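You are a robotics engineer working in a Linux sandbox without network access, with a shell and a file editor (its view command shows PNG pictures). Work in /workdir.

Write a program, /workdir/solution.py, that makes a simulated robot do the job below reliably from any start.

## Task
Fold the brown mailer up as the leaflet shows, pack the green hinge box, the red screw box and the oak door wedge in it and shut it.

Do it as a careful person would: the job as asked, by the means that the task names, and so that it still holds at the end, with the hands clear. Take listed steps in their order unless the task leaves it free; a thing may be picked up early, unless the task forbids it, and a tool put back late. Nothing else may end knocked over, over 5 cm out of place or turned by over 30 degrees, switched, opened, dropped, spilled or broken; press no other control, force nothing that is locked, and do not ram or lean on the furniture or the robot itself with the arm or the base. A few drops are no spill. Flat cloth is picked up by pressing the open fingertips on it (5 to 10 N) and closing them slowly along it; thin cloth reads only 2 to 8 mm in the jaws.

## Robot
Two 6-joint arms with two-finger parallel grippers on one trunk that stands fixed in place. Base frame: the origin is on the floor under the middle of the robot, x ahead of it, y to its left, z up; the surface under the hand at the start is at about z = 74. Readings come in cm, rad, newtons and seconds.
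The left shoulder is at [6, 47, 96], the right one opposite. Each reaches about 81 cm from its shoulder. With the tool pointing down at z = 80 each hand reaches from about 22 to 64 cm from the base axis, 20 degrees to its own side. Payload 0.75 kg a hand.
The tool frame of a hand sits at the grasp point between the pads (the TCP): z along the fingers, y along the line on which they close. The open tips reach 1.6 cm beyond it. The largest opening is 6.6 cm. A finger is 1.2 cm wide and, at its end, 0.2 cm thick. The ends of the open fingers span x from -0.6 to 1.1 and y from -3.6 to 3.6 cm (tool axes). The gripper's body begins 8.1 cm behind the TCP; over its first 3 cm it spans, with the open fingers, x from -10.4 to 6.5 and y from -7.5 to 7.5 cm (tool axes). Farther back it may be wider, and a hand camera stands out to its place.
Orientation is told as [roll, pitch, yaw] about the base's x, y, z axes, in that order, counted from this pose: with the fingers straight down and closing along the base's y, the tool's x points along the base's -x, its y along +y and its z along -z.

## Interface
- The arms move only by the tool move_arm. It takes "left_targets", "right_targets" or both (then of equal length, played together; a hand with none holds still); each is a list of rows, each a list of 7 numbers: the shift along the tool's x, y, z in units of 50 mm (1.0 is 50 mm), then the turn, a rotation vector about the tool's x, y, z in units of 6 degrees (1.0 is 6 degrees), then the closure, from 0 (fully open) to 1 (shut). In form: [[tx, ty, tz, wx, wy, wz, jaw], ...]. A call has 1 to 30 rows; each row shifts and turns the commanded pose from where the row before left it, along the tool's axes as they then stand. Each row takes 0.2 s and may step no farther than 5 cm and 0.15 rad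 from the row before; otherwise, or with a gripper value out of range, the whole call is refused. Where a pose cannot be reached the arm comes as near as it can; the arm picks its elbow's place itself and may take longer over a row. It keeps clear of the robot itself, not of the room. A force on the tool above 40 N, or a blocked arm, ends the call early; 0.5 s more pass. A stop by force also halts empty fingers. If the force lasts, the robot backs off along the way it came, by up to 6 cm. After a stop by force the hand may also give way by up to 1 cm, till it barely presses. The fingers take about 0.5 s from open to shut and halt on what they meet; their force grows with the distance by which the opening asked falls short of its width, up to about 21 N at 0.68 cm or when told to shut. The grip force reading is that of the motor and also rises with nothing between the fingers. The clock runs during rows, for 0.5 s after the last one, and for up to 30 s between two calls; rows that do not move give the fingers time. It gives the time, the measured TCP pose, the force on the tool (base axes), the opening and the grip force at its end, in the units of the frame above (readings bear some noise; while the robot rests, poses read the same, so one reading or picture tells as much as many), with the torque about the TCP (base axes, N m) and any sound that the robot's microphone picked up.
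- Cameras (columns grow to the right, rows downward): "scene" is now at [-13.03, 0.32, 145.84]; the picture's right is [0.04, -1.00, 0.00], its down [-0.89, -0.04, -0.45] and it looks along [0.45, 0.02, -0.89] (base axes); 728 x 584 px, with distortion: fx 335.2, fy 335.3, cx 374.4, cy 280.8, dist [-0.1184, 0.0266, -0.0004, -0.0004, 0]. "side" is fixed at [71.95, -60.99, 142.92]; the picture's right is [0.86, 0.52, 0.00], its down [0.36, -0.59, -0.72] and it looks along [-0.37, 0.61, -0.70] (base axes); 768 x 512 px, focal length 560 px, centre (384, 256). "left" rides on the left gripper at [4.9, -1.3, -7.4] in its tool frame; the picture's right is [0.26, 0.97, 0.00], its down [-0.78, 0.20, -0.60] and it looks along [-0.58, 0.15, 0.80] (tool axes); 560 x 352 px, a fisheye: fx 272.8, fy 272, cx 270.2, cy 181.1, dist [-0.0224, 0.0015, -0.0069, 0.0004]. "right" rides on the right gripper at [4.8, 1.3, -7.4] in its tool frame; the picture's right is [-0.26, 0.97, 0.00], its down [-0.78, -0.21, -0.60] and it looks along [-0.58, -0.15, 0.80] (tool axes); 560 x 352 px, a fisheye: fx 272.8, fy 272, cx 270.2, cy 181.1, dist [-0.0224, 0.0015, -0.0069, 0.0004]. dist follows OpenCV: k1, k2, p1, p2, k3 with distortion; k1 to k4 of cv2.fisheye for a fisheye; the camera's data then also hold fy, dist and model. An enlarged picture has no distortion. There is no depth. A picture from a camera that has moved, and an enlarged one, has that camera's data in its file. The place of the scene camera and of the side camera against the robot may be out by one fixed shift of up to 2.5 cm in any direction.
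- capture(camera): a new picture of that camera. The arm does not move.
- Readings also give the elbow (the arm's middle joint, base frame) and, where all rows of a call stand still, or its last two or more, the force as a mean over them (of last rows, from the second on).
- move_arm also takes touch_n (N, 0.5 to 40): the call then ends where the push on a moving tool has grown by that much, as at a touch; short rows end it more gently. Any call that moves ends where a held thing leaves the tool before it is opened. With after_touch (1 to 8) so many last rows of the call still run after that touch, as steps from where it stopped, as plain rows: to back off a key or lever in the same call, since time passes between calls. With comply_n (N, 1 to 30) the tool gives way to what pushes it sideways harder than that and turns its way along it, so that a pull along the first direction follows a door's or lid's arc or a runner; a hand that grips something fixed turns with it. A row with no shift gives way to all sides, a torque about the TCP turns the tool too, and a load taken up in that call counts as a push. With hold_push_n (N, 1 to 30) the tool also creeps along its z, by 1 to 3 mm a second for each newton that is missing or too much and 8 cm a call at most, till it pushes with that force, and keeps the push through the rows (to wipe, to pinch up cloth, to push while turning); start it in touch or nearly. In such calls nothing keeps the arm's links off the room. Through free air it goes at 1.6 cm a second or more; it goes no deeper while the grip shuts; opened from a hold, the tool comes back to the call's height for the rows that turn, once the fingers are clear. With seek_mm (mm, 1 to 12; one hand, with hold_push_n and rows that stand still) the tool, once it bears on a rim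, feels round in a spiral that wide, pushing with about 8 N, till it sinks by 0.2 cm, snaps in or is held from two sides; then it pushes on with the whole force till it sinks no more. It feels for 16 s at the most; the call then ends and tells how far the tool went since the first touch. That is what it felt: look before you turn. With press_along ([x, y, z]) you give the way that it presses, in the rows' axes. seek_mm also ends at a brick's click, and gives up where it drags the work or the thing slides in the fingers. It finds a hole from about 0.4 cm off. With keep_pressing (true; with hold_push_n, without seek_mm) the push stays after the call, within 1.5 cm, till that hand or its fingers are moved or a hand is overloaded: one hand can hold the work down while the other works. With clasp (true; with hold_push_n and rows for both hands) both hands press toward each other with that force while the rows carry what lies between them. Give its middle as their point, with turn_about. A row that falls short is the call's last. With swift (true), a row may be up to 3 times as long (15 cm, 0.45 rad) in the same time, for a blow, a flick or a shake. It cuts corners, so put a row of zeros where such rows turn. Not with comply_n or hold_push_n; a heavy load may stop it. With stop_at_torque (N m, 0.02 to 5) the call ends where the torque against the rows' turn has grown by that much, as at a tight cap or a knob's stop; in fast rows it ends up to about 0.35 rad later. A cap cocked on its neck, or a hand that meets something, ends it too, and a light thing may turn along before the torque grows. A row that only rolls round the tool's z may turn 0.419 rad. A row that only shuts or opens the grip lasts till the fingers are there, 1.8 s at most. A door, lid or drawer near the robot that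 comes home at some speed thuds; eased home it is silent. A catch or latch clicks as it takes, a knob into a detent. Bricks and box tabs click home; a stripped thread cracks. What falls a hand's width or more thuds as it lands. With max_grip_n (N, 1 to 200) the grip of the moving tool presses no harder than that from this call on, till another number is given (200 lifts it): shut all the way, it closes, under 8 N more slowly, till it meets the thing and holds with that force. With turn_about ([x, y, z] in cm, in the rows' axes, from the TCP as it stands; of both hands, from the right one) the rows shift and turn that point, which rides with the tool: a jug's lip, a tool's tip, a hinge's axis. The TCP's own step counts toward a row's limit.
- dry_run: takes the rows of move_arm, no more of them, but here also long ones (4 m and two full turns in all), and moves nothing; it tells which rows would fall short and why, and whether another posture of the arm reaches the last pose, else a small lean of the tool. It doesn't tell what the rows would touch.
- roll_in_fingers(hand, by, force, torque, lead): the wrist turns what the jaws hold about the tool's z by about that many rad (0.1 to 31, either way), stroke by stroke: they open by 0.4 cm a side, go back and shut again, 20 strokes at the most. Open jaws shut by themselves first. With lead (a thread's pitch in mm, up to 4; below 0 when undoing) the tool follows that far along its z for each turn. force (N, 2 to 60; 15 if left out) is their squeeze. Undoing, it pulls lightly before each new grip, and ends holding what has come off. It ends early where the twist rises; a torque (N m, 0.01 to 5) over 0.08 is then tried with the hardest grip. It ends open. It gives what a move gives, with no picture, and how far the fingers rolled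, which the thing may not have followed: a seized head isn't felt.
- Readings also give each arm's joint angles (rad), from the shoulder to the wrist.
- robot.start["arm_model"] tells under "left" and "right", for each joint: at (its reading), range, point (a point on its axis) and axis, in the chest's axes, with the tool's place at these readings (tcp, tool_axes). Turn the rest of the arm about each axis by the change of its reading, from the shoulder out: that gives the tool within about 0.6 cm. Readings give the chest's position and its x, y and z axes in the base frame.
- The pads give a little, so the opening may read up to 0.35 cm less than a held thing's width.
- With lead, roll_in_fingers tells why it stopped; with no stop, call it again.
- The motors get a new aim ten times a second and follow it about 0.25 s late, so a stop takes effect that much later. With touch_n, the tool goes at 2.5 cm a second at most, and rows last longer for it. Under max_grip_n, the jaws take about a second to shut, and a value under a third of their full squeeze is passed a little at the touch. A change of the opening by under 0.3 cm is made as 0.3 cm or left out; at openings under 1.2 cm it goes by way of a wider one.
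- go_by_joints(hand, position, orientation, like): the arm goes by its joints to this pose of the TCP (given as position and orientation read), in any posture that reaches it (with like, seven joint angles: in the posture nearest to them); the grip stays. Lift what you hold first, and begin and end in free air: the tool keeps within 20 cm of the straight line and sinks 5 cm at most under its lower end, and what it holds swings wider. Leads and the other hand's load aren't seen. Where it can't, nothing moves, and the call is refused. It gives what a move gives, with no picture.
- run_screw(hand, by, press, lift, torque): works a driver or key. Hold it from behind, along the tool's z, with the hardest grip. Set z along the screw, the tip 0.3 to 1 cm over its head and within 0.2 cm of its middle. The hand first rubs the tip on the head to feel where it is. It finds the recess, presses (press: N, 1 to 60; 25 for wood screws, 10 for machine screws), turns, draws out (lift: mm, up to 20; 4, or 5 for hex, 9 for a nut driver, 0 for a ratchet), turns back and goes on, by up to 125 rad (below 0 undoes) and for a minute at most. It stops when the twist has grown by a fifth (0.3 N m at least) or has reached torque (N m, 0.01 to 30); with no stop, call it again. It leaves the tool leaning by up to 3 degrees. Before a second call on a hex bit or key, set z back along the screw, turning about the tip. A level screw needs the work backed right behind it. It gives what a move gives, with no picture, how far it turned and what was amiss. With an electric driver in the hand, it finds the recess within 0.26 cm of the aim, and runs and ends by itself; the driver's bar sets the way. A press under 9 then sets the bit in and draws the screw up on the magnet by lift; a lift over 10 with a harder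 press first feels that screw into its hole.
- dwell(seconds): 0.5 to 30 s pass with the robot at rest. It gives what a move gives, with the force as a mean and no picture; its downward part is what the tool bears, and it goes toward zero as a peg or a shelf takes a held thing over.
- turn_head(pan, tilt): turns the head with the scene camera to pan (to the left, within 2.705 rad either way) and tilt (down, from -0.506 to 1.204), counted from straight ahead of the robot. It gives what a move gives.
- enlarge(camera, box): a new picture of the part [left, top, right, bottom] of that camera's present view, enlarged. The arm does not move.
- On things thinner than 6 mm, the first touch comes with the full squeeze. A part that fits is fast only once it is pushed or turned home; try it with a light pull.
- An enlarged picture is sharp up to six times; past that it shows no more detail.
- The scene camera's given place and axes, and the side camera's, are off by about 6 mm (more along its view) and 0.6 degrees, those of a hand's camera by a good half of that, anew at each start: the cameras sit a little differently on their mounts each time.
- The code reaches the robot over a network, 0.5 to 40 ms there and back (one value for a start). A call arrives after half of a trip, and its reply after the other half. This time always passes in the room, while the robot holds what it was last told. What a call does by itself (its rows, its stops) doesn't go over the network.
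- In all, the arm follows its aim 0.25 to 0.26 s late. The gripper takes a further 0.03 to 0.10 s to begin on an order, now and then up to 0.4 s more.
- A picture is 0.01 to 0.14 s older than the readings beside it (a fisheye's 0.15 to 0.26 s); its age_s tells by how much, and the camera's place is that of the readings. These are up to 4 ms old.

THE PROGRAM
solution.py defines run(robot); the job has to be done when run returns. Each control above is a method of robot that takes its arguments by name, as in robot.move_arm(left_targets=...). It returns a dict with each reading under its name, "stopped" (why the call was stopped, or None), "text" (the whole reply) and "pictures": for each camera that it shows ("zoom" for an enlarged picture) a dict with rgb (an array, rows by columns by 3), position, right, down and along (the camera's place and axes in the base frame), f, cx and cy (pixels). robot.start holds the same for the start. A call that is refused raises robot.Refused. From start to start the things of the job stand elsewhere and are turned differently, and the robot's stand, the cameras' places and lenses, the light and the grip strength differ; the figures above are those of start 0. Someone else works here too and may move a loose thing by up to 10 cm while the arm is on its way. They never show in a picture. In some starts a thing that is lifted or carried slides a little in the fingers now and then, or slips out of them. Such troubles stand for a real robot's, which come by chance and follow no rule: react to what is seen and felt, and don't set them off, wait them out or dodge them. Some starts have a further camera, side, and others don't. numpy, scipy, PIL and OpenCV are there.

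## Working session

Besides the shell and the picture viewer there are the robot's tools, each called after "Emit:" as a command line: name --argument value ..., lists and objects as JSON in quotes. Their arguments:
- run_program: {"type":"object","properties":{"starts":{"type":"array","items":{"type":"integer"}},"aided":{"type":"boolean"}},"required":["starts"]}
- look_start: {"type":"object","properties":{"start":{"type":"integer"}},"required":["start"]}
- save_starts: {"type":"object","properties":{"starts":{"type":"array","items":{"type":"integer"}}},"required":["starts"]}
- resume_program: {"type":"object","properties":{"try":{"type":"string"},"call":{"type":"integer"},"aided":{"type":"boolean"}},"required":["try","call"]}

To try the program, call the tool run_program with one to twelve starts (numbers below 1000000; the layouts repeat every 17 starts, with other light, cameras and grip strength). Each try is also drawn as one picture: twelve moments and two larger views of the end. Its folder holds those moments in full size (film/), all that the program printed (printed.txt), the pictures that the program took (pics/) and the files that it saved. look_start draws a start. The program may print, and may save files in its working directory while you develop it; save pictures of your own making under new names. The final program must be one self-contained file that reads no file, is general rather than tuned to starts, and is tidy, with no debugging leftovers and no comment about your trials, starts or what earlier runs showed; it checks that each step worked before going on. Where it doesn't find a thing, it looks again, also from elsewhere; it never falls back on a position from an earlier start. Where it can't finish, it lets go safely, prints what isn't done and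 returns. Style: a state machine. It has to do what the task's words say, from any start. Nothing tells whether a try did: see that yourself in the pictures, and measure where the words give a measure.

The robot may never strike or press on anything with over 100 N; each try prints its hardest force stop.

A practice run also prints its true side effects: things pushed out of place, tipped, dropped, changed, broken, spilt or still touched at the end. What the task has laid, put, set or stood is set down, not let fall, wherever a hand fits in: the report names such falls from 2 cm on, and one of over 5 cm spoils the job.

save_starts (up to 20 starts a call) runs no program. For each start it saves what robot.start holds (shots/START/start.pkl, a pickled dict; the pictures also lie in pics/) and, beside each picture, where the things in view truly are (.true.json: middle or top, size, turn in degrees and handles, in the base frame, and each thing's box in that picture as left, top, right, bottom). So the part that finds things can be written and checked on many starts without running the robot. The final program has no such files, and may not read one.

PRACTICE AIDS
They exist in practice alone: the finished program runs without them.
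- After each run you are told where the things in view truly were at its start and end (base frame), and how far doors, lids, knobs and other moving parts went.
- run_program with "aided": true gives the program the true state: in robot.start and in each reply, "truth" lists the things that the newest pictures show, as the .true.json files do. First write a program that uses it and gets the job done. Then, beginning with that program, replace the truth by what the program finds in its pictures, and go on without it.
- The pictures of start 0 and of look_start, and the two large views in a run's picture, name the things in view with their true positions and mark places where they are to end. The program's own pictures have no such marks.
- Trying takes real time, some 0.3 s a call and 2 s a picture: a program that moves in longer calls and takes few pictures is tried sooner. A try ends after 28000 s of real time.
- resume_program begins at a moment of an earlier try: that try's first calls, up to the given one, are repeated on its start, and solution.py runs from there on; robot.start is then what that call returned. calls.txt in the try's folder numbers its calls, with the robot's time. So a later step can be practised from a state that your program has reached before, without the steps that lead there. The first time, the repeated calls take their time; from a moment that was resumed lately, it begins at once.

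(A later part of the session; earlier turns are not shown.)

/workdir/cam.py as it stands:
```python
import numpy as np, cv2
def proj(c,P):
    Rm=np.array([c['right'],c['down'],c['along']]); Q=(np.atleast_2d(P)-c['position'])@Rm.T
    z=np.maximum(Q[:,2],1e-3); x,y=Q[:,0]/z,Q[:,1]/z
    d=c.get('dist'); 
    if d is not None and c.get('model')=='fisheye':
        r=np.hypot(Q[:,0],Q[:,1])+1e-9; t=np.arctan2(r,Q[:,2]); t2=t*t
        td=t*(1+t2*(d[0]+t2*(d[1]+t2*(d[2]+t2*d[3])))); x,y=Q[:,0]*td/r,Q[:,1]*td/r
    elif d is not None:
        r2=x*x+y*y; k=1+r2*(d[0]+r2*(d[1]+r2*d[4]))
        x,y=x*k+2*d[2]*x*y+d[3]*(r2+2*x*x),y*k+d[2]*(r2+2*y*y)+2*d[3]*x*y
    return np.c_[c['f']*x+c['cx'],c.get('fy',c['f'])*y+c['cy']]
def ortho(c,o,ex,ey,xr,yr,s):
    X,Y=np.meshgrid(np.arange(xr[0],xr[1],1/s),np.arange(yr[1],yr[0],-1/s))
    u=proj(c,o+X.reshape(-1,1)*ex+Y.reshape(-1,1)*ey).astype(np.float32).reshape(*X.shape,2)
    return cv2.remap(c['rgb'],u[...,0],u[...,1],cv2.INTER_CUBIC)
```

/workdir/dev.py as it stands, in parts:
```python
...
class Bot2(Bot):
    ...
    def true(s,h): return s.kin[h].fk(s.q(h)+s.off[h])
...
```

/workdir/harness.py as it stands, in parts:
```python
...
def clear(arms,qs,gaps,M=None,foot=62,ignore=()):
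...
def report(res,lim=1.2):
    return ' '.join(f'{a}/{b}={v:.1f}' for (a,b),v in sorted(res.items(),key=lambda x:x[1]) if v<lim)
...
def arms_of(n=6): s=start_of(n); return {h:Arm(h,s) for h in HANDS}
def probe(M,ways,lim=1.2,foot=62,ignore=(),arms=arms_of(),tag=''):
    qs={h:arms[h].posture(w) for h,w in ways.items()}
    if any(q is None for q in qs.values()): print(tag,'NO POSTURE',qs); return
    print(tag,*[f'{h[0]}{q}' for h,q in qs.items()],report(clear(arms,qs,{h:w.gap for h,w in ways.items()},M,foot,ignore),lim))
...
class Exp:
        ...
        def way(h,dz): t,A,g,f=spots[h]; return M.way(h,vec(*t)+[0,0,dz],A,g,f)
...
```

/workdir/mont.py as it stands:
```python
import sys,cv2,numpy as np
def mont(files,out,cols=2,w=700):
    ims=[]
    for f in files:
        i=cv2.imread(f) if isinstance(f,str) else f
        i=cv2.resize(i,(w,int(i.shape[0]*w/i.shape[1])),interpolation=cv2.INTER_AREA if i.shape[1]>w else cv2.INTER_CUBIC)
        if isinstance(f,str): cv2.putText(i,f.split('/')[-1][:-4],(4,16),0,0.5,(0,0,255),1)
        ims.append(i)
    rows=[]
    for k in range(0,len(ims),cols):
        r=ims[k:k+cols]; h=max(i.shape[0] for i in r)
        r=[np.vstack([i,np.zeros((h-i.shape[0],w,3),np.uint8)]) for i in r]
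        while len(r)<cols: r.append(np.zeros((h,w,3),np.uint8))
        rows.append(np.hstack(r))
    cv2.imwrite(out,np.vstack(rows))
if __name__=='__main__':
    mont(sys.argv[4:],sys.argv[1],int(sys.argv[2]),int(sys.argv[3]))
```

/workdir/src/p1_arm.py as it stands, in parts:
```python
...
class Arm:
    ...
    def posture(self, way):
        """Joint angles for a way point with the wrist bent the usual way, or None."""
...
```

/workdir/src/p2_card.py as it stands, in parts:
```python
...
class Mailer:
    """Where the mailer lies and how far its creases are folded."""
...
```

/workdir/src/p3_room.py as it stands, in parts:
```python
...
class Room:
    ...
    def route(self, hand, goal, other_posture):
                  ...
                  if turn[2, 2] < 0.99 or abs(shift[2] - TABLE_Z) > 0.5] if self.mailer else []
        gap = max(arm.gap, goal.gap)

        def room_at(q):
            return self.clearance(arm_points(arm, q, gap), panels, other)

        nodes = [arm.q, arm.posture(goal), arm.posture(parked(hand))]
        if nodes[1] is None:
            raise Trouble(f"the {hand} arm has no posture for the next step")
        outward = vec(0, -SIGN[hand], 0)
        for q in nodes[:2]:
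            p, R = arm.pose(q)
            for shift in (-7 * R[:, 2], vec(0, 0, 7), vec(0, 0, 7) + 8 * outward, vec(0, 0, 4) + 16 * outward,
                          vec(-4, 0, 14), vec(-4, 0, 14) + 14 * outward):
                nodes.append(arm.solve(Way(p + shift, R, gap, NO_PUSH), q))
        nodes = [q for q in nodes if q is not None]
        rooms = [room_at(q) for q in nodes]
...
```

```bash
cd /workdir && cat harness.py solution.py; cat rp.sh
```

```text
"""Development harness: loads src/p*.py into one namespace, counts calls, checkpoints, dry runs."""
import glob,pickle,sys,types,os,copy
import numpy as np
S=types.ModuleType('S'); sys.modules['S']=S
for f in sorted(glob.glob('/workdir/src/p*.py')): exec(compile(open(f).read(),f,'exec'),S.__dict__)
globals().update({k:v for k,v in S.__dict__.items() if not k.startswith('__')})
np.set_printoptions(precision=2,suppress=True,linewidth=200)
OFF6={'left':np.radians([1.52,1.15,-1.28,-4.35,0.06,1.9]),'right':np.radians([0.51,-1.16,1.42,0.95,-3.31,1.96])}
SH={'left ':'l','right ':'r','outer wall':'O','inner wall':'I','wall top':'T','front ear':'FE','back ear':'BE','lid wing':'W','front wall':'F','back wall':'B','tuck flap':'TK'}
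def short(n):
    for a,c in SH.items(): n=n.replace(a,c)
    return n
class Spy:
    """Wraps the robot: counts calls, keeps the truth."""
    def __init__(s,robot,n=0):
        s.r=robot; s.start=robot.start; s.n=n; s.truth={}; s.Refused=getattr(robot,'Refused',Exception); s.log=[]; s.upd(robot.start)
    def upd(s,r):
        s.last=r
        if 't' in r: s.t=r['t']
        for t in r.get('truth') or []: s.truth[t['name'].replace('brown mailer ','')]=t
        s.seen={t['name'].replace('brown mailer ','') for t in r.get('truth') or []}
    def __getattr__(s,k):
        f=getattr(s.r,k)
        def g(**kw):
            r=f(**kw); s.n+=1; s.upd(r)
            for key in r:
                if 'sound' in key or 'hear' in key or 'reach' in key: print('   *',s.n,key,r[key])
            if r.get('stopped'): print('   *',s.n,r['stopped'][:90])
            return r
        return g
    def mailer(s):
        m=s.truth['brown mailer']; b=s.truth.get('back wall')
        yaw=m['yaw']
        ax=[t['axis'] for k,t in s.truth.items() if k in s.seen and k in('back wall','lid','tuck flap')]
        if ax: yaw=np.degrees(np.arctan2(ax[0][1],ax[0][0]))
        return Mailer(m['centre'][0],m['centre'][1],yaw,{k:t['now'] for k,t in s.truth.items() if 'now' in t})
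    def ang(s):
        a=' '.join(f"{short(k)}{'=' if k in s.seen else '~'}{t['now']:.0f}" for k,t in sorted(s.truth.items(),key=lambda x:short(x[0])) if 'now' in t and abs(t['now'])>1.5)
        m=s.truth.get('brown mailer')
        return a+(f" |{m['centre']} {m['yaw']:.0f} t{m['tilt']}" if m else '')
# ---- clearance model
def boxpts(x,y,z,n=3):
    return np.array([(a,b,c) for a in np.linspace(*x,n) for b in np.linspace(*y,n if y[1]-y[0]<8 else 9) for c in np.linspace(*z,n)])
def grip_pts(hand,gap):
    out={}; f=[]
    zs=np.linspace(1.6,-7,13)
    for z in zs:
        xl=np.interp(-z,[-1.6,5.2,7],[-0.5,-2.7,-2]); xh=np.interp(-z,[-1.6,3.5,5,7],[0.5,1.55,2.75,1.8])
        yo=np.interp(-z,[-1.6,3.4,5.5],[0.15,2.3,2.55]); yi=np.interp(-z,[-1.6,6.5],[0,0.65])
        f+=[(x,s*(y+gap/2),z) for x in (xl,xh) for y in (yi,yo) for s in (1,-1)]
    f=np.array(f); out['tip']=f[f[:,2]>0]; out['finger']=f[f[:,2]<=0]
    out['rail']=boxpts((-1.8,1.8),(-7.5,7.5),(-9.8,-7))
    s=SIGN[hand]; out['cube']=boxpts((3.8,6.1),(1.3*s-1.2,1.3*s+1.2),(-8.7,-6.7))
    out['d405']=np.vstack([boxpts((-10.4,-6),(-2.1,2.1),(-13.7,-9.2)),boxpts((-6,-2),(-1.5,1.5),(-13,-10.5))])
    out['motor']=np.vstack([boxpts((-2.2,2.2),(-3,3),(-15,-9.8)),boxpts((-2.5,2.5),(-2.8,2.8),(-22,-15))])
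    return out
def arm_pts(arm,q,gap):
    p,R,Jm,P=arm.chain(q); out={k:v@R.T+p for k,v in grip_pts(arm.name,gap).items()}
    ring=boxpts((-2.2,2.2),(-2.2,2.2),(-2.2,2.2),2)
    out['forearm']=np.vstack([ring+P[2]+(P[4]-P[2])*t for t in np.linspace(0,1,10)])
    return out
def poly_dist(P,turn,shift,outline):
    L=(P-shift)@turn; c=outline[:,:2].astype(np.float32)
    a=c[None]; b=np.roll(c,-1,0)[None]; x=L[:,None,:2]; d=b-a
    t=np.clip(((x-a)*d).sum(2)/(d*d).sum(2),0,1); e=np.linalg.norm(x-a-t[...,None]*d,axis=2).min(1)
    cr=((a[...,1]>x[...,1])!=(b[...,1]>x[...,1]))&(x[...,0]<d[...,0]*(x[...,1]-a[...,1])/(d[...,1]+1e-12)+a[...,0])
    e[cr.sum(1)%2==1]=0
    return np.hypot(e,L[:,2]-0.15)-0.15
def clear(arms,qs,gaps,M=None,foot=62,ignore=()):
    from scipy.spatial import cKDTree
    res={}; pts={h:arm_pts(arms[h],qs[h],gaps[h]) for h in qs}
    for h in pts:
        for k,P in pts[h].items():
            n=h[0]+'.'+k
            if k not in('tip','finger'): res[n,'table']=P[:,2].min()-74
            dx,dz=P[:,0]-17.5,P[:,2]-83
            res[n,'deck']=np.where((dx>0)&(dz>0),np.hypot(dx,dz),np.maximum(dx,dz)).min()
            res[n,'leaflet']=np.maximum((foot-P[:,0])*cos(30)+(P[:,2]-74)*sin(30),P[:,1]-14).min()
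            if M is not None:
                for name,(t,s) in M.frames().items():
                    if k in('tip',) or any(i in name for i in ignore): continue
                    if abs(t[2,2])>0.999 and abs(s[2]-74)<0.05: continue
                    res[n,short(name)]=poly_dist(P,t,s,PANELS[name].outline).min()
    if len(pts)==2:
        T=cKDTree(np.vstack(list(pts['right'].values())))
        for k,P in pts['left'].items(): res['l.'+k,'right arm']=T.query(P)[0].min()-0.5
    return res
def report(res,lim=1.2):
    return ' '.join(f'{a}/{b}={v:.1f}' for (a,b),v in sorted(res.items(),key=lambda x:x[1]) if v<lim)
def start_of(n): return pickle.load(open(f'/workdir/shots/{n}/start.pkl','rb'))
def arms_of(n=6): s=start_of(n); return {h:Arm(h,s) for h in HANDS}
def probe(M,ways,lim=1.2,foot=62,ignore=(),arms=arms_of(),tag=''):
    qs={h:arms[h].posture(w) for h,w in ways.items()}
    if any(q is None for q in qs.values()): print(tag,'NO POSTURE',qs); return
    print(tag,*[f'{h[0]}{q}' for h,q in qs.items()],report(clear(arms,qs,{h:w.gap for h,w in ways.items()},M,foot,ignore),lim))
# ---- experiments
from cam import proj as _proj
class Exp:
    """Scratch experiment context with checkpoints."""
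    def __init__(s,robot,ck=None,sn=6):
        s.sn=sn
        if ck is None:
            s.spy=Spy(robot); s.b=Body(s.spy)
            for h in HANDS: s.b.arms[h].__dict__.update(pickle.load(open('/workdir/cal6.pkl','rb'))[h]); s.b.arms[h].restart()
        else:
            d=pickle.load(open(glob.glob(f'/workdir/runs/{ck[0]:03d}_*/ck_{ck[1]}.pkl')[0],'rb'))
            s.spy=Spy(robot,d['n']); s.spy.truth={**d['truth'],**s.spy.truth}; s.b=Body.__new__(Body); s.b.robot=s.spy; s.b.arms=d['arms']
            s.spy.t=d['t']
            for a in s.b.arms.values(): a.__dict__.setdefault('give',a.chain(a.q)[2][:3].T@a.push/100/JOINT_STIFFNESS)
            assert abs(robot.start.get('t',d['t'])-d['t'])<0.3,(robot.start['t'],d['t'],d['n'])
        s.cams=start_of(sn)['pictures']
    def ck(s,name):
        pickle.dump(dict(n=s.spy.n,t=s.spy.t,truth=s.spy.truth,arms=s.b.arms),open(f'ck_{name}.pkl','wb')); print('CK',name,s.spy.n)
    def view(s,cam,at,half=100):
        c=s.cams[cam]; u=_proj(c,np.array(at,float))[0]; H,W=c['rgb'].shape[:2]; hy=half*H/W
        u=np.clip(u,[half,hy],[W-half,H-hy]); s.b.picture(cam,[u[0]-half,u[1]-hy,u[0]+half,u[1]+hy])
    def look(s,cam='scene'):
        s.b.picture(cam); return s.spy.mailer()
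    def rep(s,tag,M=None,h=None,finger=None):
        x=''
        if h: a=s.b.arms[h]; x=f'{M.tip(a,finger)} F{a.force@M.axes} w{a.width:.1f}'
        print(tag,x,s.spy.ang())
    def park(s,*hands):
        s.b.swing({h:[Way(vec(33,-SIGN[h]*36,93),aim(0,90),FULL_GAP,NO_PUSH)] for h in hands or HANDS})

    def land(s,M,spots):
        """spots: hand -> (tip, axes, gap, finger). Returns the stall heights."""
        b=s.b; z={}
        def way(h,dz): t,A,g,f=spots[h]; return M.way(h,vec(*t)+[0,0,dz],A,g,f)
        b.move({h:[way(h,1.2)] for h in spots},step=1.5)
        for d in (0.1,0.5,0.9,1.3):
            todo=[h for h in spots if h not in z]
            if not todo: break
            b.move({h:[way(h,-d)] for h in todo},step=0.5)
            for h in todo:
                got=M.tip(b.arms[h],spots[h][3])[2]
                if got-(spots[h][0][2]-d)>0.35: z[h]=got; print('  land',h,spots[h][0],'err %.2f'%(got-spots[h][0][2]),'d',d,'F',b.arms[h].force)
        return z
    def hold(s,M,h,tip,A,gap,F=12):
        z=s.land(M,{h:(tip,A,gap,None)})[h]
        s.b.move({h:[M.way(h,(tip[0],tip[1],z),A,gap,push=(0,0,-F))]})

    def drag(s,M,G,F=7,tip=(9,2,0.3)):
        b=s.b; A=aim(180,80); up=vec(0,0,6); tip=vec(*tip)
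        b.swing({h:[M.way(h,tip+up,A)] for h in HANDS})
        z=s.land(M,{h:(tip,A,0,None) for h in HANDS})
        b.move({h:[M.way(h,(*tip[:2],z[h]),A,push=(0,0,-F))] for h in HANDS})
        b.move({h:[G.way(h,(*tip[:2],z[h]),A,push=(0,0,-F))] for h in HANDS},step=1,turn_step=0.05)
        b.move({h:[G.way(h,tip+up,A)] for h in HANDS})
    def flip(s,h,M,spot,hold,lift):
        pass
def table(rows,step=5):
    rows=np.array(rows,float); ts=np.r_[np.arange(rows[0,0],rows[-1,0],step),rows[-1,0]]
    return np.array([np.interp(ts,rows[:,0],c) for c in rows.T]).T
_play=Body.play
def _checked(s,paths,**kw):
    n=max(len(p) for p in paths.values()); worst={}
    for k in sorted(set(range(0,n,2))|{n-1}):
        qs={h:paths[h][min(k,len(paths[h])-1)][0] if h in paths else s.arms[h].q for h in HANDS}
        gs={h:paths[h][min(k,len(paths[h])-1)][1] if h in paths else s.arms[h].gap for h in HANDS}
        for key,v in clear(s.arms,qs,gs,None,FOOT[0]).items(): worst[key]=min(worst.get(key,9),v)
    r=report(worst,0.5)
    if r: print('   ! call',getattr(s.robot,'n',0)+1,r)
    return _play(s,paths,**kw)
FOOT=[62]
Body.play=_checked
def _go(s,goals):
    import time; t=time.process_time()
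    room=Room(s.b); room.mailer=s.spy.mailer(); room.leaflet_x=FOOT[0]; room.travel(goals)
    t=time.process_time()-t
    if t>3: print('   travel cpu %.1f'%t)
Exp.go=_go
Exp.park=lambda s,*hands: s.go({h:parked(h) for h in hands or HANDS})
def _mailer(s):
    m=s.truth['brown mailer']; yaw=m['yaw']
    ys=[np.degrees(np.arctan2(t['axis'][1],t['axis'][0])) for k,t in s.truth.items() if k in s.seen and k in('back wall','lid','tuck flap')]
    pv={k:np.array(t['pivot']) for k,t in s.truth.items() if k in s.seen and k.endswith('outer wall')}
    if len(pv)==2: d=pv['right outer wall']-pv['left outer wall']; ys.append(np.degrees(np.arctan2(d[1],d[0])))
    yaw+=np.clip(np.mean([wrap(y-yaw) for y in ys]+[0]),-0.5,0.5)
    return Mailer(m['centre'][0],m['centre'][1],yaw,{k:t['now'] for k,t in s.truth.items() if 'now' in t})
Spy.mailer=_mailer
import sys; sys.path.insert(0,'/workdir')
from harness import *
def run(robot):
    e=Exp(robot,(30,'back2')); b=e.b; L,R=LEFT,RIGHT; M=e.spy.mailer()
    out=(0,-1,0); H=aim(180,44); ht=(8.9,1.5,0.3); F=8; X=-4; r=6.25
    def way(X,u,z,lean=0,g=6.5,push=(0,0,0)): return M.way(L,(X,-FLOOR_Y-u,z),about_y(lean)@aim(90,78,-90),g,out,push)
    e.go({R:M.way(R,(8.9,1.5,3),H,2),L:way(X,7.4,3)}); M=e.look(); e.rep('there')
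    z=e.land(M,{R:(ht,H,2,None),L:((X,-13,0),aim(90,78,-90),6.5,out)}); z0=z[L]; M0=M
    def hold(F): return M0.way(R,(*ht[:2],z[R]),H,2,push=(0,-F*0.3,-16))
    b.move({R:[hold(0)]}); M=e.look()
    b.move({R:[hold(F/2),hold(F)],L:[way(X,r,z0,push=(0,F/2,-2)),way(X,r,z0,push=(0,F,0))]},step=0.4); e.look('side'); e.rep('edge',M,L,out)
    ts=np.r_[3,np.arange(7,73,6)]; Fs=[np.interp(t,[30,70],[F,5]) for t in ts]
    b.move({R:[hold(f*cos(t)) for t,f in zip(ts,Fs)],L:[way(X,r*cos(t),z0+r*sin(t),push=vec(0,cos(t),-sin(t))*f) for t,f in zip(ts,Fs)]},step=0.7); e.rep(ts[-1],M,L,out)
    b.robot.dwell(seconds=4)
    b.move({R:[hold(0)],L:[way(X,5,4.5),way(-3,7.2,3,12),way(-2.5,7.2,1,15)]},step=1); e.look('side'); e.rep('seat',M,L,out)
    T=table([(25,5.3,1,6.5,0),(45,3.8,2.7,6.5,2),(73,1.25,4.2,6.5,3.5),(90,0.1,4.7,3,4),(110,-1.5,4.5,2.5,5),(125,-2.6,4.0,2.5,7),(150,-4.1,2.6,2.5,10)])
    for k in range(0,len(T),5):
        b.move({L:[way(-2,u,z,18,g,vec(0,sin(t),cos(t))*f) for t,u,z,g,f in T[k:k+5]]},step=0.8); e.rep(T[k:k+5][-1,0],M,L,out)
    b.robot.dwell(seconds=8); e.view('side',M.origin+[0,0,5],130); e.rep('dwelt',M,L,out)
    b.move({L:[way(-2,u,z,18,3.5) for t,u,z,g,f in T[:9:-1]]+[way(-2,2.2,9,18,3.5)]},step=1.5); e.look('side'); e.rep('off')
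    b.move({R:[M0.way(R,(*ht[:2],z[R]),H,2),M0.way(R,(10,1.5,3),H,2)]}); e.park(); e.look(); e.rep('done');  e.view('side',M.origin+[0,0,5],130); e.rep('done'); e.ck('front')
#!/bin/bash
d=$(ls -d runs/* | sort | tail -1); echo $d
python3 mont.py v/a.png ${1:-3} ${2:-500} $(ls $d/pics/*.png | grep -v /000_ | tail -${3:-12})
```

View /workdir/v/leaf.png

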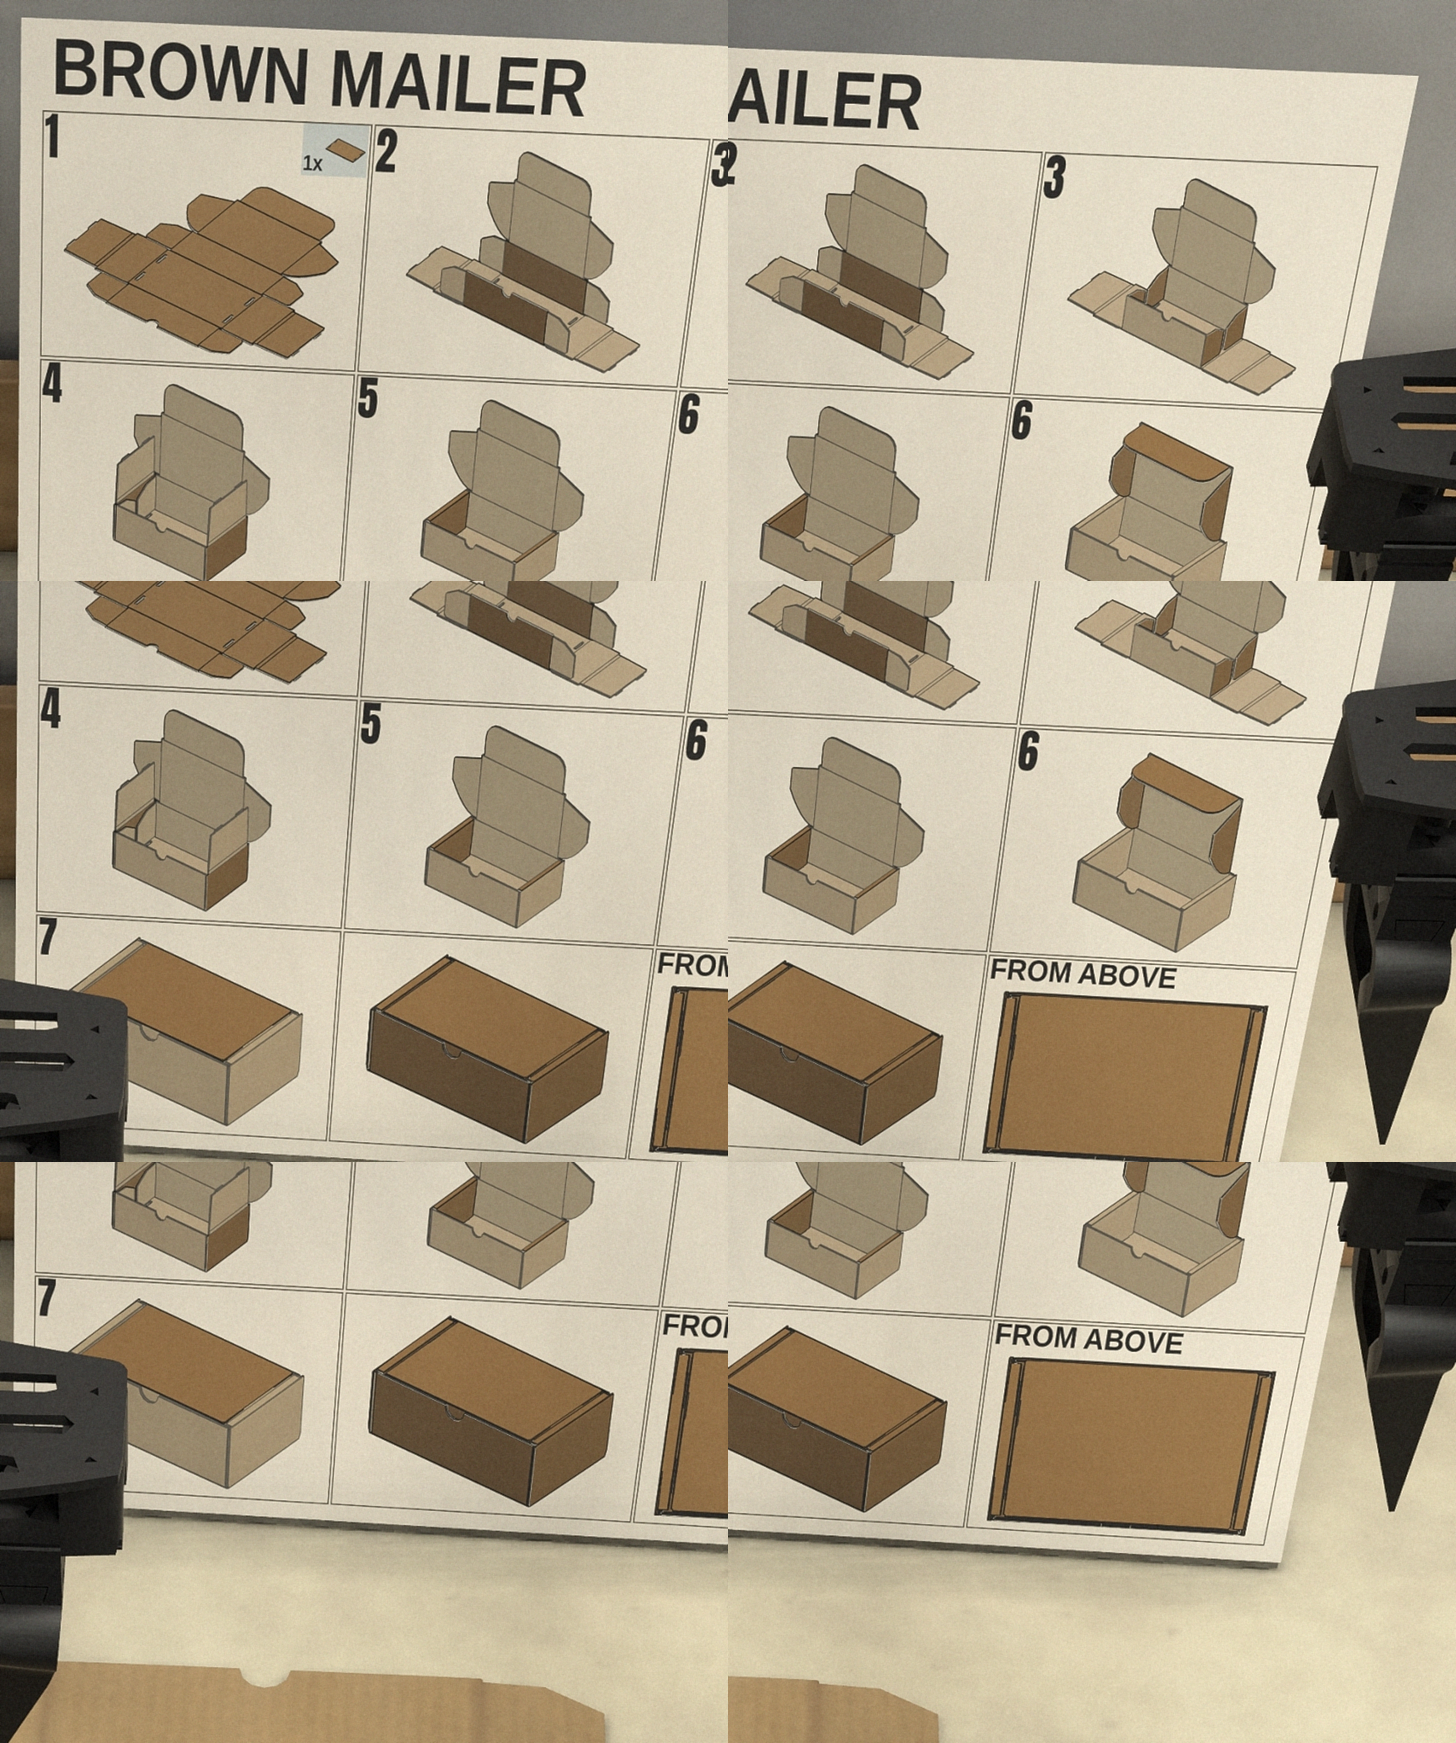

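```bash
cd /workdir && ./rp.sh 2 700 2 && cat runs/032_start6/printed.txt | tail -20; python3 - <<'E'
import json,glob
f=sorted(glob.glob('/workdir/shots/6/*/*.true.json')+glob.glob('/workdir/shots/6/*.true.json')+glob.glob('/workdir/pics/*6*scene*.true.json'))
print(f[:5])
d=json.load(open(f[0]))
for t in (d if isinstance(d,list) else d.get('things',d)): print(t)
E
```

```text
runs/032_start6
there  B=78 TK~-4 lW~19 lid=-10 |[38.7, 0.9, 74.1] -87 t0
  land right (8.9, 1.5, 0.3) err 0.62 d 0.1 F [-2.7 -3.4  7.4]
  land left (-4, -13, 0) err -0.01 d 0.5 F [-2.9  6.2 10.5]
edge [ -3.94 -11.71  -0.04] F[ -5.37 -12.88   0.5 ] w6.6 B=78 TK~-4 lW~19 lid=-10 |[38.8, 0.9, 74.2] -88 t0
67 [-3.44 -9.56  4.25] F[-9.06 -8.01 -0.2 ] w6.6 B=77 F=43 TK~-4 lW~19 lid=-10 rO=2 |[39.7, 1.1, 74.5] -92 t2
seat [ -2.29 -12.92   0.86] F[ 3.28  1.86 -0.2 ] w6.5 B=77 F=23 TK~-4 lW~19 lid=-10 |[39.8, 1.1, 74.2] -92 t0
45.0 [-1.92 -9.89  2.4 ] F[ 0.56 -3.23 -4.3 ] w6.5 B=77 F=33 TK~-4 lW~19 lid=-10 |[39.8, 1.1, 74.3] -92 t1
70.0 [-2.17 -7.76  4.05] F[-0.17 -3.9  -2.8 ] w6.5 B=77 F=58 TK~-4 lW~19 lid=-10 |[39.8, 1.1, 74.2] -92 t0
95.0 [-1.78 -5.65  4.5 ] F[-1.78 -6.33 -1.2 ] w3.0 B=77 F=76 TK~-4 lW~19 lid=-10 |[40.3, 1.1, 74.2] -94 t0
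120.0 [-1.79 -3.36  4.13] F[-2.31 -7.11  4.8 ] w2.6 B=77 F=105 TK~-4 lW~19 lid=-10 |[40.3, 1.1, 74.1] -94 t0
145.0 [-1.66 -1.55  2.76] F[-3.83 -7.44 10.7 ] w2.6 B=77 F=138 TK~-4 lFE=-2 lW~19 lid=-10 rFE=-8 |[40.3, 1.1, 74.1] -95 t0
150.0 [-1.7  -1.5   2.66] F[-5.6  -8.96 15.  ] w2.6 B=77 F=140 TK~-4 lFE=-5 lW~19 lid=-10 rFE=-12 |[40.3, 1.1, 74.1] -95 t0
dwelt [-1.7  -1.5   2.66] F[-5.6  -8.96 15.  ] w2.6 B=77 F=143 TK~-4 lFE=-13 lW~19 lid=-10 rFE=-18 |[40.4, 1.1, 74.1] -95 t0
off  B=76 F=84 TK~-4 lW~19 lid=-10 rFE=-7 |[40.4, 1.1, 74.2] -95 t0
done  B~76 F~84 TK~-4 lW=19 lid~-10 rFE=-7 |[40.4, 1.1, 74.1] -95 t0
done  B~76 F~84 TK~-4 lW=19 lid~-10 rFE=-7 |[40.4, 1.1, 74.1] -95 t0
CK front 94
['/workdir/shots/6/pics/000_left.true.json', '/workdir/shots/6/pics/000_right.true.json', '/workdir/shots/6/pics/000_scene.true.json', '/workdir/shots/6/pics/000_side.true.json']
{'name': 'brown mailer', 'centre': [32.4, -5.9, 74.1], 'size': [19.1, 11.3, 0.3], 'yaw': -98.0, 'tilt': 0, 'foot_top_z': [74.0, 74.3], 'box': [73, -76, 260, 82]}
{'name': 'green hinge box', 'centre': [24.9, 40.8, 74.9], 'size': [8.2, 4.2, 1.8], 'yaw': -17.0, 'tilt': 0, 'foot_top_z': [74.0, 75.8], 'box': [450, 23, 512, 99]}
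{'name': 'brown mailer inside', 'top': [32.8, -5.9, 74.3], 'size': [14.7, 8.6], 'yaw': -98.0}
{'name': 'red screw box', 'centre': [28.6, -34.8, 74.9], 'size': [5.8, 3.6, 1.8], 'yaw': -167.0, 'tilt': 0, 'foot_top_z': [74.0, 75.8], 'box': [11, -29, 40, 9]}
{'name': 'oak door wedge', 'centre': [42.0, -30.8, 74.9], 'size': [8.6, 3.0, 1.9], 'yaw': 155.0, 'tilt': 0, 'foot_top_z': [74.0, 75.9], 'box': [8, 27, 45, 93]}
{'name': 'brown mailer right back ear', 'centre': [39.4, -18.7, 74.1], 'handles': [[38.7, -20.6, 74.1]], 'moves': 'turns', 'axis': [-0.99, 0.13, 0.0], 'pivot': [39.9, -16.2, 74.1], 'now': 0.0, 'shut_open': [90.0, 0.0], 'box': [56, 14, 104, 77]}
{'name': 'brown mailer right lid wing', 'centre': [48.3, -18.9, 74.1], 'handles': [[49.1, -21.3, 74.1]], 'moves': 'turns', 'axis': [-0.99, 0.13, 0.0], 'pivot': [48.4, -16.6, 74.1], 'now': 0.0, 'shut_open': [90.0, 0.0], 'box': [60, 69, 98, 131]}
{'name': 'brown mailer right wall top', 'centre': [30.2, -22.0, 74.1], 'moves': 'turns', 'axis': [-0.99, 0.13, 0.0], 'pivot': [30.2, -21.6, 74.1], 'now': 0.0, 'shut_open': [90.0, 0.0], 'box': [41, -59, 100, 31]}
{'name': 'brown mailer left outer wall', 'centre': [34.1, 6.7, 74.1], 'moves': 'turns', 'axis': [0.99, -0.13, 0.0], 'pivot': [33.7, 3.6, 74.1], 'now': -0.0, 'shut_open': [90.0, 0.0], 'box': [222, -19, 312, 77]}
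{'name': 'brown mailer right inner wall', 'centre': [29.7, -25.4, 74.1], 'handles': [[29.4, -27.7, 74.1]], 'moves': 'turns', 'axis': [-0.99, 0.13, 0.0], 'pivot': [30.2, -22.3, 74.1], 'now': 0.0, 'shut_open': [90.0, 0.0], 'box': [4, -75, 109, 50]}
{'name': 'brown mailer left wall top', 'centre': [34.6, 10.2, 74.1], 'moves': 'turns', 'axis': [0.99, -0.13, 0.0], 'pivot': [34.5, 9.9, 74.1], 'now': 0.0, 'shut_open': [90.0, 0.0], 'box': [270, 1, 314, 76]}
{'name': 'brown mailer right outer wall', 'centre': [30.7, -18.5, 74.1], 'moves': 'turns', 'axis': [-0.99, 0.13, 0.0], 'pivot': [31.1, -15.4, 74.1], 'now': -0.0, 'shut_open': [90.0, 0.0], 'box': [37, -73, 138, 49]}
{'name': 'brown mailer left inner wall', 'centre': [35.0, 13.6, 74.1], 'handles': [[35.3, 15.9, 74.1]], 'moves': 'turns', 'axis': [0.99, -0.13, 0.0], 'pivot': [34.6, 10.5, 74.1], 'now': 0.0, 'shut_open': [90.0, 0.0], 'box': [274, 2, 358, 93]}
{'name': 'brown mailer left back ear', 'centre': [42.6, 4.6, 74.1], 'handles': [[42.4, 6.6, 74.1]], 'moves': 'turns', 'axis': [0.99, -0.13, 0.0], 'pivot': [42.4, 2.1, 74.1], 'now': 0.0, 'shut_open': [90.0, 0.0], 'box': [206, 60, 258, 105]}
{'name': 'brown mailer left front ear', 'centre': [25.4, 6.9, 74.1], 'handles': [[26.0, 8.8, 74.1]], 'moves': 'turns', 'axis': [0.99, -0.13, 0.0], 'pivot': [24.8, 4.5, 74.1], 'now': -0.0, 'shut_open': [90.0, 0.0], 'box': [255, -61, 314, -8]}
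{'name': 'brown mailer back wall', 'centre': [41.1, -7.1, 74.1], 'moves': 'turns', 'axis': [-0.13, -0.99, 0.0], 'pivot': [38.0, -6.6, 74.1], 'now': -0.0, 'shut_open': [90.0, 0.0], 'box': [80, 4, 226, 113]}
```

View /workdir/v/a.png

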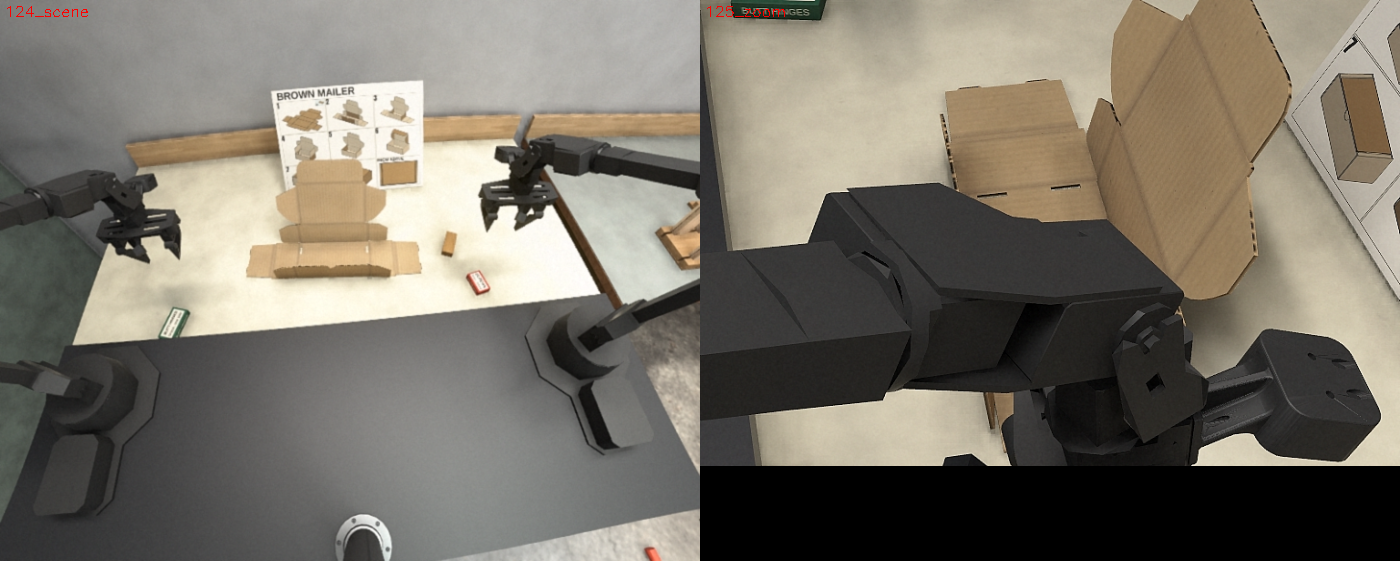

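```bash
cd /workdir
cat > t1.py <<'E'
from harness import *
L,R=LEFT,RIGHT
def earway(M,h,s,phi,wall,r=3.9,hh=2.0,out=0.2,F=0):
    w=vec(0,s*cos(wall),sin(wall)); n=vec(0,-s*sin(wall),cos(wall)); X=vec(1,0,0)
    d=cos(phi)*X+sin(phi)*n; t=-sin(phi)*X+cos(phi)*n
    az=180+s*np.interp(phi,[0,90,150],[30,5,-15])
    return M.way(h,vec(EAR_X,s*FLOOR_Y,0.15)+hh*w+r*d-out*t,aim(az,42),0,push=F*t)
if __name__=='__main__':
  for cx in (40,36):
    for h in (R,L):
        for s,nm,wall in ((-1,'front',84),(1,'back',76)):
            for phi in (0,90,150):
                f={'front wall':84,'back wall':76,'lid':-10,'left lid wing':19,f'{h} {nm} ear':phi}
                if h==L: f.update({'right front ear':85,'right back ear':85})
                if s>0: f[f'{h} front ear']=85
                M=Mailer(cx,1,-90,f)
                probe(M,{h:earway(M,h,s,phi,wall),OTHER[h]:M.way(OTHER[h],(2,-1,0.3),aim(180,74),4)},tag=f'{cx} {h} {nm} {phi}',lim=1)
E
python3 t1.py
```

```text
40 right front 0 r[ 0.81  0.52  2.32  2.8   0.55 -3.01] l[ 0.86  0.81  1.37  0.26  0.76 -0.89] r.finger/rFE=0.1 l.finger/F=0.6
40 right front 90 r[ 0.64  0.63  1.97  1.7   0.6  -2.38] l[ 0.86  0.81  1.37  0.26  0.76 -0.89] l.finger/F=0.6 r.finger/rFE=0.8
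40 right front 150 r[ 0.66  0.74  1.72  1.29  0.79 -2.19] l[ 0.86  0.81  1.37  0.26  0.76 -0.89] r.finger/rFE=0.1 l.finger/F=0.6
40 right back 0 r[ 0.41  0.98  1.21  0.89  1.25 -2.12] l[ 0.86  0.81  1.37  0.26  0.76 -0.89] r.finger/rBE=-0.0 l.finger/F=0.6
40 right back 90 r[ 0.54  0.73  1.7   1.3   0.77 -2.14] l[ 0.86  0.81  1.37  0.26  0.76 -0.89] l.finger/F=0.6 r.rail/rW=0.7 r.finger/rBE=0.8
40 right back 150 r[ 0.66  0.73  1.74  1.67  0.47 -2.15] l[ 0.86  0.81  1.37  0.26  0.76 -0.89] r.rail/rW=0.3 r.finger/rBE=0.4 l.finger/F=0.6
40 left front 0 l[ 0.76  0.5   2.37  2.75  0.58 -3.01] r[ 0.88  0.86  1.28  0.25  0.8  -0.84] l.finger/lFE=0.1 r.finger/F=0.6 r.cube/rFE=0.7
40 left front 90 l[ 0.59  0.61  2.01  1.7   0.62 -2.42] r[ 0.88  0.86  1.28  0.25  0.8  -0.84] r.finger/F=0.6 r.cube/rFE=0.7 l.finger/lFE=0.8
40 left front 150 l[ 0.62  0.72  1.78  1.3   0.81 -2.24] r[ 0.88  0.86  1.28  0.25  0.8  -0.84] l.finger/lFE=0.1 r.finger/F=0.6 r.cube/rFE=0.7
40 left back 0 l[ 0.37  0.96  1.26  0.88  1.25 -2.16] r[ 0.88  0.86  1.28  0.25  0.8  -0.84] l.finger/lBE=-0.0 r.finger/F=0.6 r.cube/rFE=0.7
40 left back 90 l[ 0.5   0.71  1.75  1.3   0.78 -2.19] r[ 0.88  0.86  1.28  0.25  0.8  -0.84] r.finger/F=0.6 r.cube/rFE=0.7 l.finger/lBE=0.8
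40 left back 150 l[ 0.63  0.7   1.8   1.7   0.49 -2.21] r[ 0.88  0.86  1.28  0.25  0.8  -0.84] l.finger/lBE=0.4 l.rail/lW=0.4 r.finger/F=0.6 r.cube/rFE=0.7
36 right front 0 NO POSTURE {'right': None, 'left': array([ 0.92,  0.74,  1.51,  0.27,  0.68, -0.84])}
36 right front 90 r[ 0.7   0.58  2.09  1.89  0.58 -2.53] l[ 0.92  0.74  1.51  0.27  0.68 -0.84] l.finger/F=0.6 r.finger/rFE=0.8
36 right front 150 r[ 0.72  0.68  1.86  1.41  0.74 -2.3 ] l[ 0.92  0.74  1.51  0.27  0.68 -0.84] r.finger/rFE=0.1 l.finger/F=0.6
36 right back 0 r[ 0.44  0.88  1.43  0.94  1.15 -2.2 ] l[ 0.92  0.74  1.51  0.27  0.68 -0.84] r.finger/rBE=-0.0 l.finger/F=0.6
36 right back 90 r[ 0.59  0.67  1.86  1.42  0.72 -2.26] l[ 0.92  0.74  1.51  0.27  0.68 -0.84] l.finger/F=0.6 r.rail/rW=0.7 r.finger/rBE=0.8
36 right back 150 r[ 0.73  0.67  1.88  1.9   0.45 -2.35] l[ 0.92  0.74  1.51  0.27  0.68 -0.84] r.rail/rW=0.3 r.finger/rBE=0.4 l.finger/F=0.6
36 left front 0 NO POSTURE {'left': None, 'right': array([ 0.94,  0.79,  1.43,  0.25,  0.72, -0.8 ])}
36 left front 90 l[ 0.66  0.56  2.14  1.88  0.61 -2.57] r[ 0.94  0.79  1.43  0.25  0.72 -0.8 ] r.finger/F=0.6 r.cube/rFE=0.7 l.finger/lFE=0.8
36 left front 150 l[ 0.68  0.66  1.92  1.42  0.76 -2.35] r[ 0.94  0.79  1.43  0.25  0.72 -0.8 ] l.finger/lFE=0.1 r.finger/F=0.6 r.cube/rFE=0.7
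36 left back 0 l[ 0.4   0.86  1.48  0.93  1.16 -2.24] r[ 0.94  0.79  1.43  0.25  0.72 -0.8 ] l.finger/lBE=-0.0 r.finger/F=0.6 r.cube/rFE=0.7
36 left back 90 l[ 0.55  0.65  1.9   1.42  0.74 -2.3 ] r[ 0.94  0.79  1.43  0.25  0.72 -0.8 ] r.finger/F=0.6 r.cube/rFE=0.7 l.finger/lBE=0.8
36 left back 150 l[ 0.69  0.64  1.94  1.91  0.48 -2.4 ] r[ 0.94  0.79  1.43  0.25  0.72 -0.8 ] l.finger/lBE=0.4 l.rail/lW=0.4 r.finger/F=0.6 r.cube/rFE=0.7
```

```bash
cd /workdir && cat > srch.py <<'E'
from harness import *
ARMS=arms_of()
def score(M,ways,ignore=(),skip=(),foot=62):
    qs={h:ARMS[h].posture(w) for h,w in ways.items()}
    if any(q is None for q in qs.values()): return -9,'no posture'
    res=clear(ARMS,qs,{h:w.gap for h,w in ways.items()},M,foot,ignore)
    res={k:v for k,v in res.items() if not any(s in f'{k[0]}/{k[1]}' for s in skip)}
    for h,q in qs.items():
        res[h[0]+'.q4','']=(q[4]-0.3)*6; res[h[0]+'.q3','']=(2.95-abs(q[3]))*4; res[h[0]+'.q5','']=(2.95-abs(q[5]))*4; res[h[0]+'.q2','']=(q[2]-0.55)*4
    return min(res.values()),report(res,1.5)
def search(f,grid,n=6,tag=''):
    import itertools
    out=sorted(((*f(*g),g) for g in itertools.product(*grid)),key=lambda x:-x[0])
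    print(tag)
    for s,r,g in out[:n]: print('  ',g,'%.1f'%s,r)
E
cat > t1.py <<'E'
from srch import *
L,R=LEFT,RIGHT
def eartip(s,phi,wall,r=3.9,hh=2.0,out=0.2):
    w=vec(0,s*cos(wall),sin(wall)); n=vec(0,-s*sin(wall),cos(wall)); X=vec(1,0,0)
    d=cos(phi)*X+sin(phi)*n; t=-sin(phi)*X+cos(phi)*n
    return vec(EAR_X,s*FLOOR_Y,0.15)+hh*w+r*d-out*t
h=R;cx=38
for s,nm,wall in ((-1,'front',84),(1,'back',79)):
  for phi in (0,145):
    f={'front wall':84,'back wall':79,'lid':-8,f'{h} {nm} ear':phi}
    if s>0: f[f'{h} front ear']=85
    M=Mailer(cx,0,-90,f)
    def g(az,p,ro):
        w=M.way(h,eartip(s,phi,wall,out=0.8),aim(az,p,ro))
        return score(M,{h:w})
    search(g,([140,160,180,200,220],[30,42,54,66],[-90,-45,0,45,90]),8,f'{nm} {phi}')
E
time python3 t1.py
```

```text
front 0
   (200, 42, 90) 0.7 r.finger/rFE=0.7
   (160, 30, -45) 0.7 r.rail/table=0.7 r.finger/rFE=0.8 r.cube/table=0.9 r.q3/=1.4
   (220, 66, -45) 0.7 r.finger/rFE=0.7 r.q5/=0.7
   (160, 42, -45) 0.6 r.finger/rFE=0.6
   (220, 42, 90) 0.6 r.finger/rFE=0.6 r.d405/rW=0.7
   (220, 42, -90) 0.6 r.finger/rFE=0.6
   (200, 54, 90) 0.5 r.finger/rFE=0.5
   (180, 30, -45) 0.5 r.finger/rFE=0.5 r.rail/table=0.7 r.cube/table=0.9 r.q5/=1.5
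front 145
   (200, 54, 45) 0.9 r.finger/rFE=0.9 r.rail/rBE=1.2 r.rail/rW=1.4
   (200, 42, -90) 0.9 r.finger/rFE=0.9 r.cube/rBE=1.2
   (200, 54, -45) 0.8 r.finger/rFE=0.8 r.q5/=1.0
   (220, 54, -90) 0.8 r.cube/rW=0.8 r.cube/lid=0.8 r.rail/rBE=0.9 r.finger/rFE=0.9 r.q5/=1.1 r.cube/B=1.4
   (180, 30, 0) 0.7 r.finger/rFE=0.7 r.q5/=1.0 r.finger/F=1.1 r.cube/table=1.3
   (180, 30, 45) 0.6 r.finger/rFE=0.6 r.finger/F=0.9 r.rail/table=1.0
   (180, 42, 90) 0.6 r.finger/rFE=0.6 r.d405/rW=0.9
   (200, 42, 0) 0.5 r.rail/rW=0.5 r.rail/rBE=0.8 r.finger/rFE=0.9
back 0
   (160, 42, -90) 0.8 r.finger/rBE=0.8 r.q4/=1.4
   (160, 42, 90) 0.6 r.finger/rBE=0.6 r.q4/=1.4
   (180, 42, -90) 0.6 r.finger/rBE=0.6 r.rail/rW=0.9
   (220, 30, 45) 0.6 r.rail/table=0.6 r.finger/rBE=0.9
   (200, 30, 45) 0.6 r.rail/table=0.6 r.finger/rBE=0.6
   (220, 42, 45) 0.5 r.finger/rBE=0.5
   (140, 42, 90) 0.5 r.q4/=0.5 r.finger/rBE=0.6 r.q3/=1.1
   (220, 30, 0) 0.5 r.finger/rBE=0.5 r.cube/table=0.8
back 145
   (180, 30, 0) 0.8 r.finger/rBE=0.8 r.rail/rW=1.0 r.finger/rW=1.4 r.finger/B=1.5
   (180, 42, -90) 0.7 r.finger/rBE=0.7 r.cube/rW=0.8 r.finger/rW=1.2
   (160, 42, 90) 0.7 r.q4/=0.7 r.finger/rBE=1.0 r.finger/rFE=1.3
   (160, 42, -90) 0.7 r.q4/=0.7 r.finger/rFE=0.8 r.finger/rBE=1.2
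   (140, 66, -90) 0.7 r.finger/rBE=0.7 r.q4/=0.7
   (140, 66, 90) 0.6 r.finger/rBE=0.6 r.q4/=0.7 r.d405/rW=1.2 r.finger/rFE=1.5
   (160, 30, 0) 0.6 r.q5/=0.6 r.finger/rFE=0.7 r.finger/rBE=1.4
   (160, 42, 0) 0.6 r.finger/rFE=0.6 r.rail/rW=0.7 r.q4/=0.7 r.finger/rBE=1.1
real	0m9.934s
user	0m10.085s
sys	0m0.044s
```

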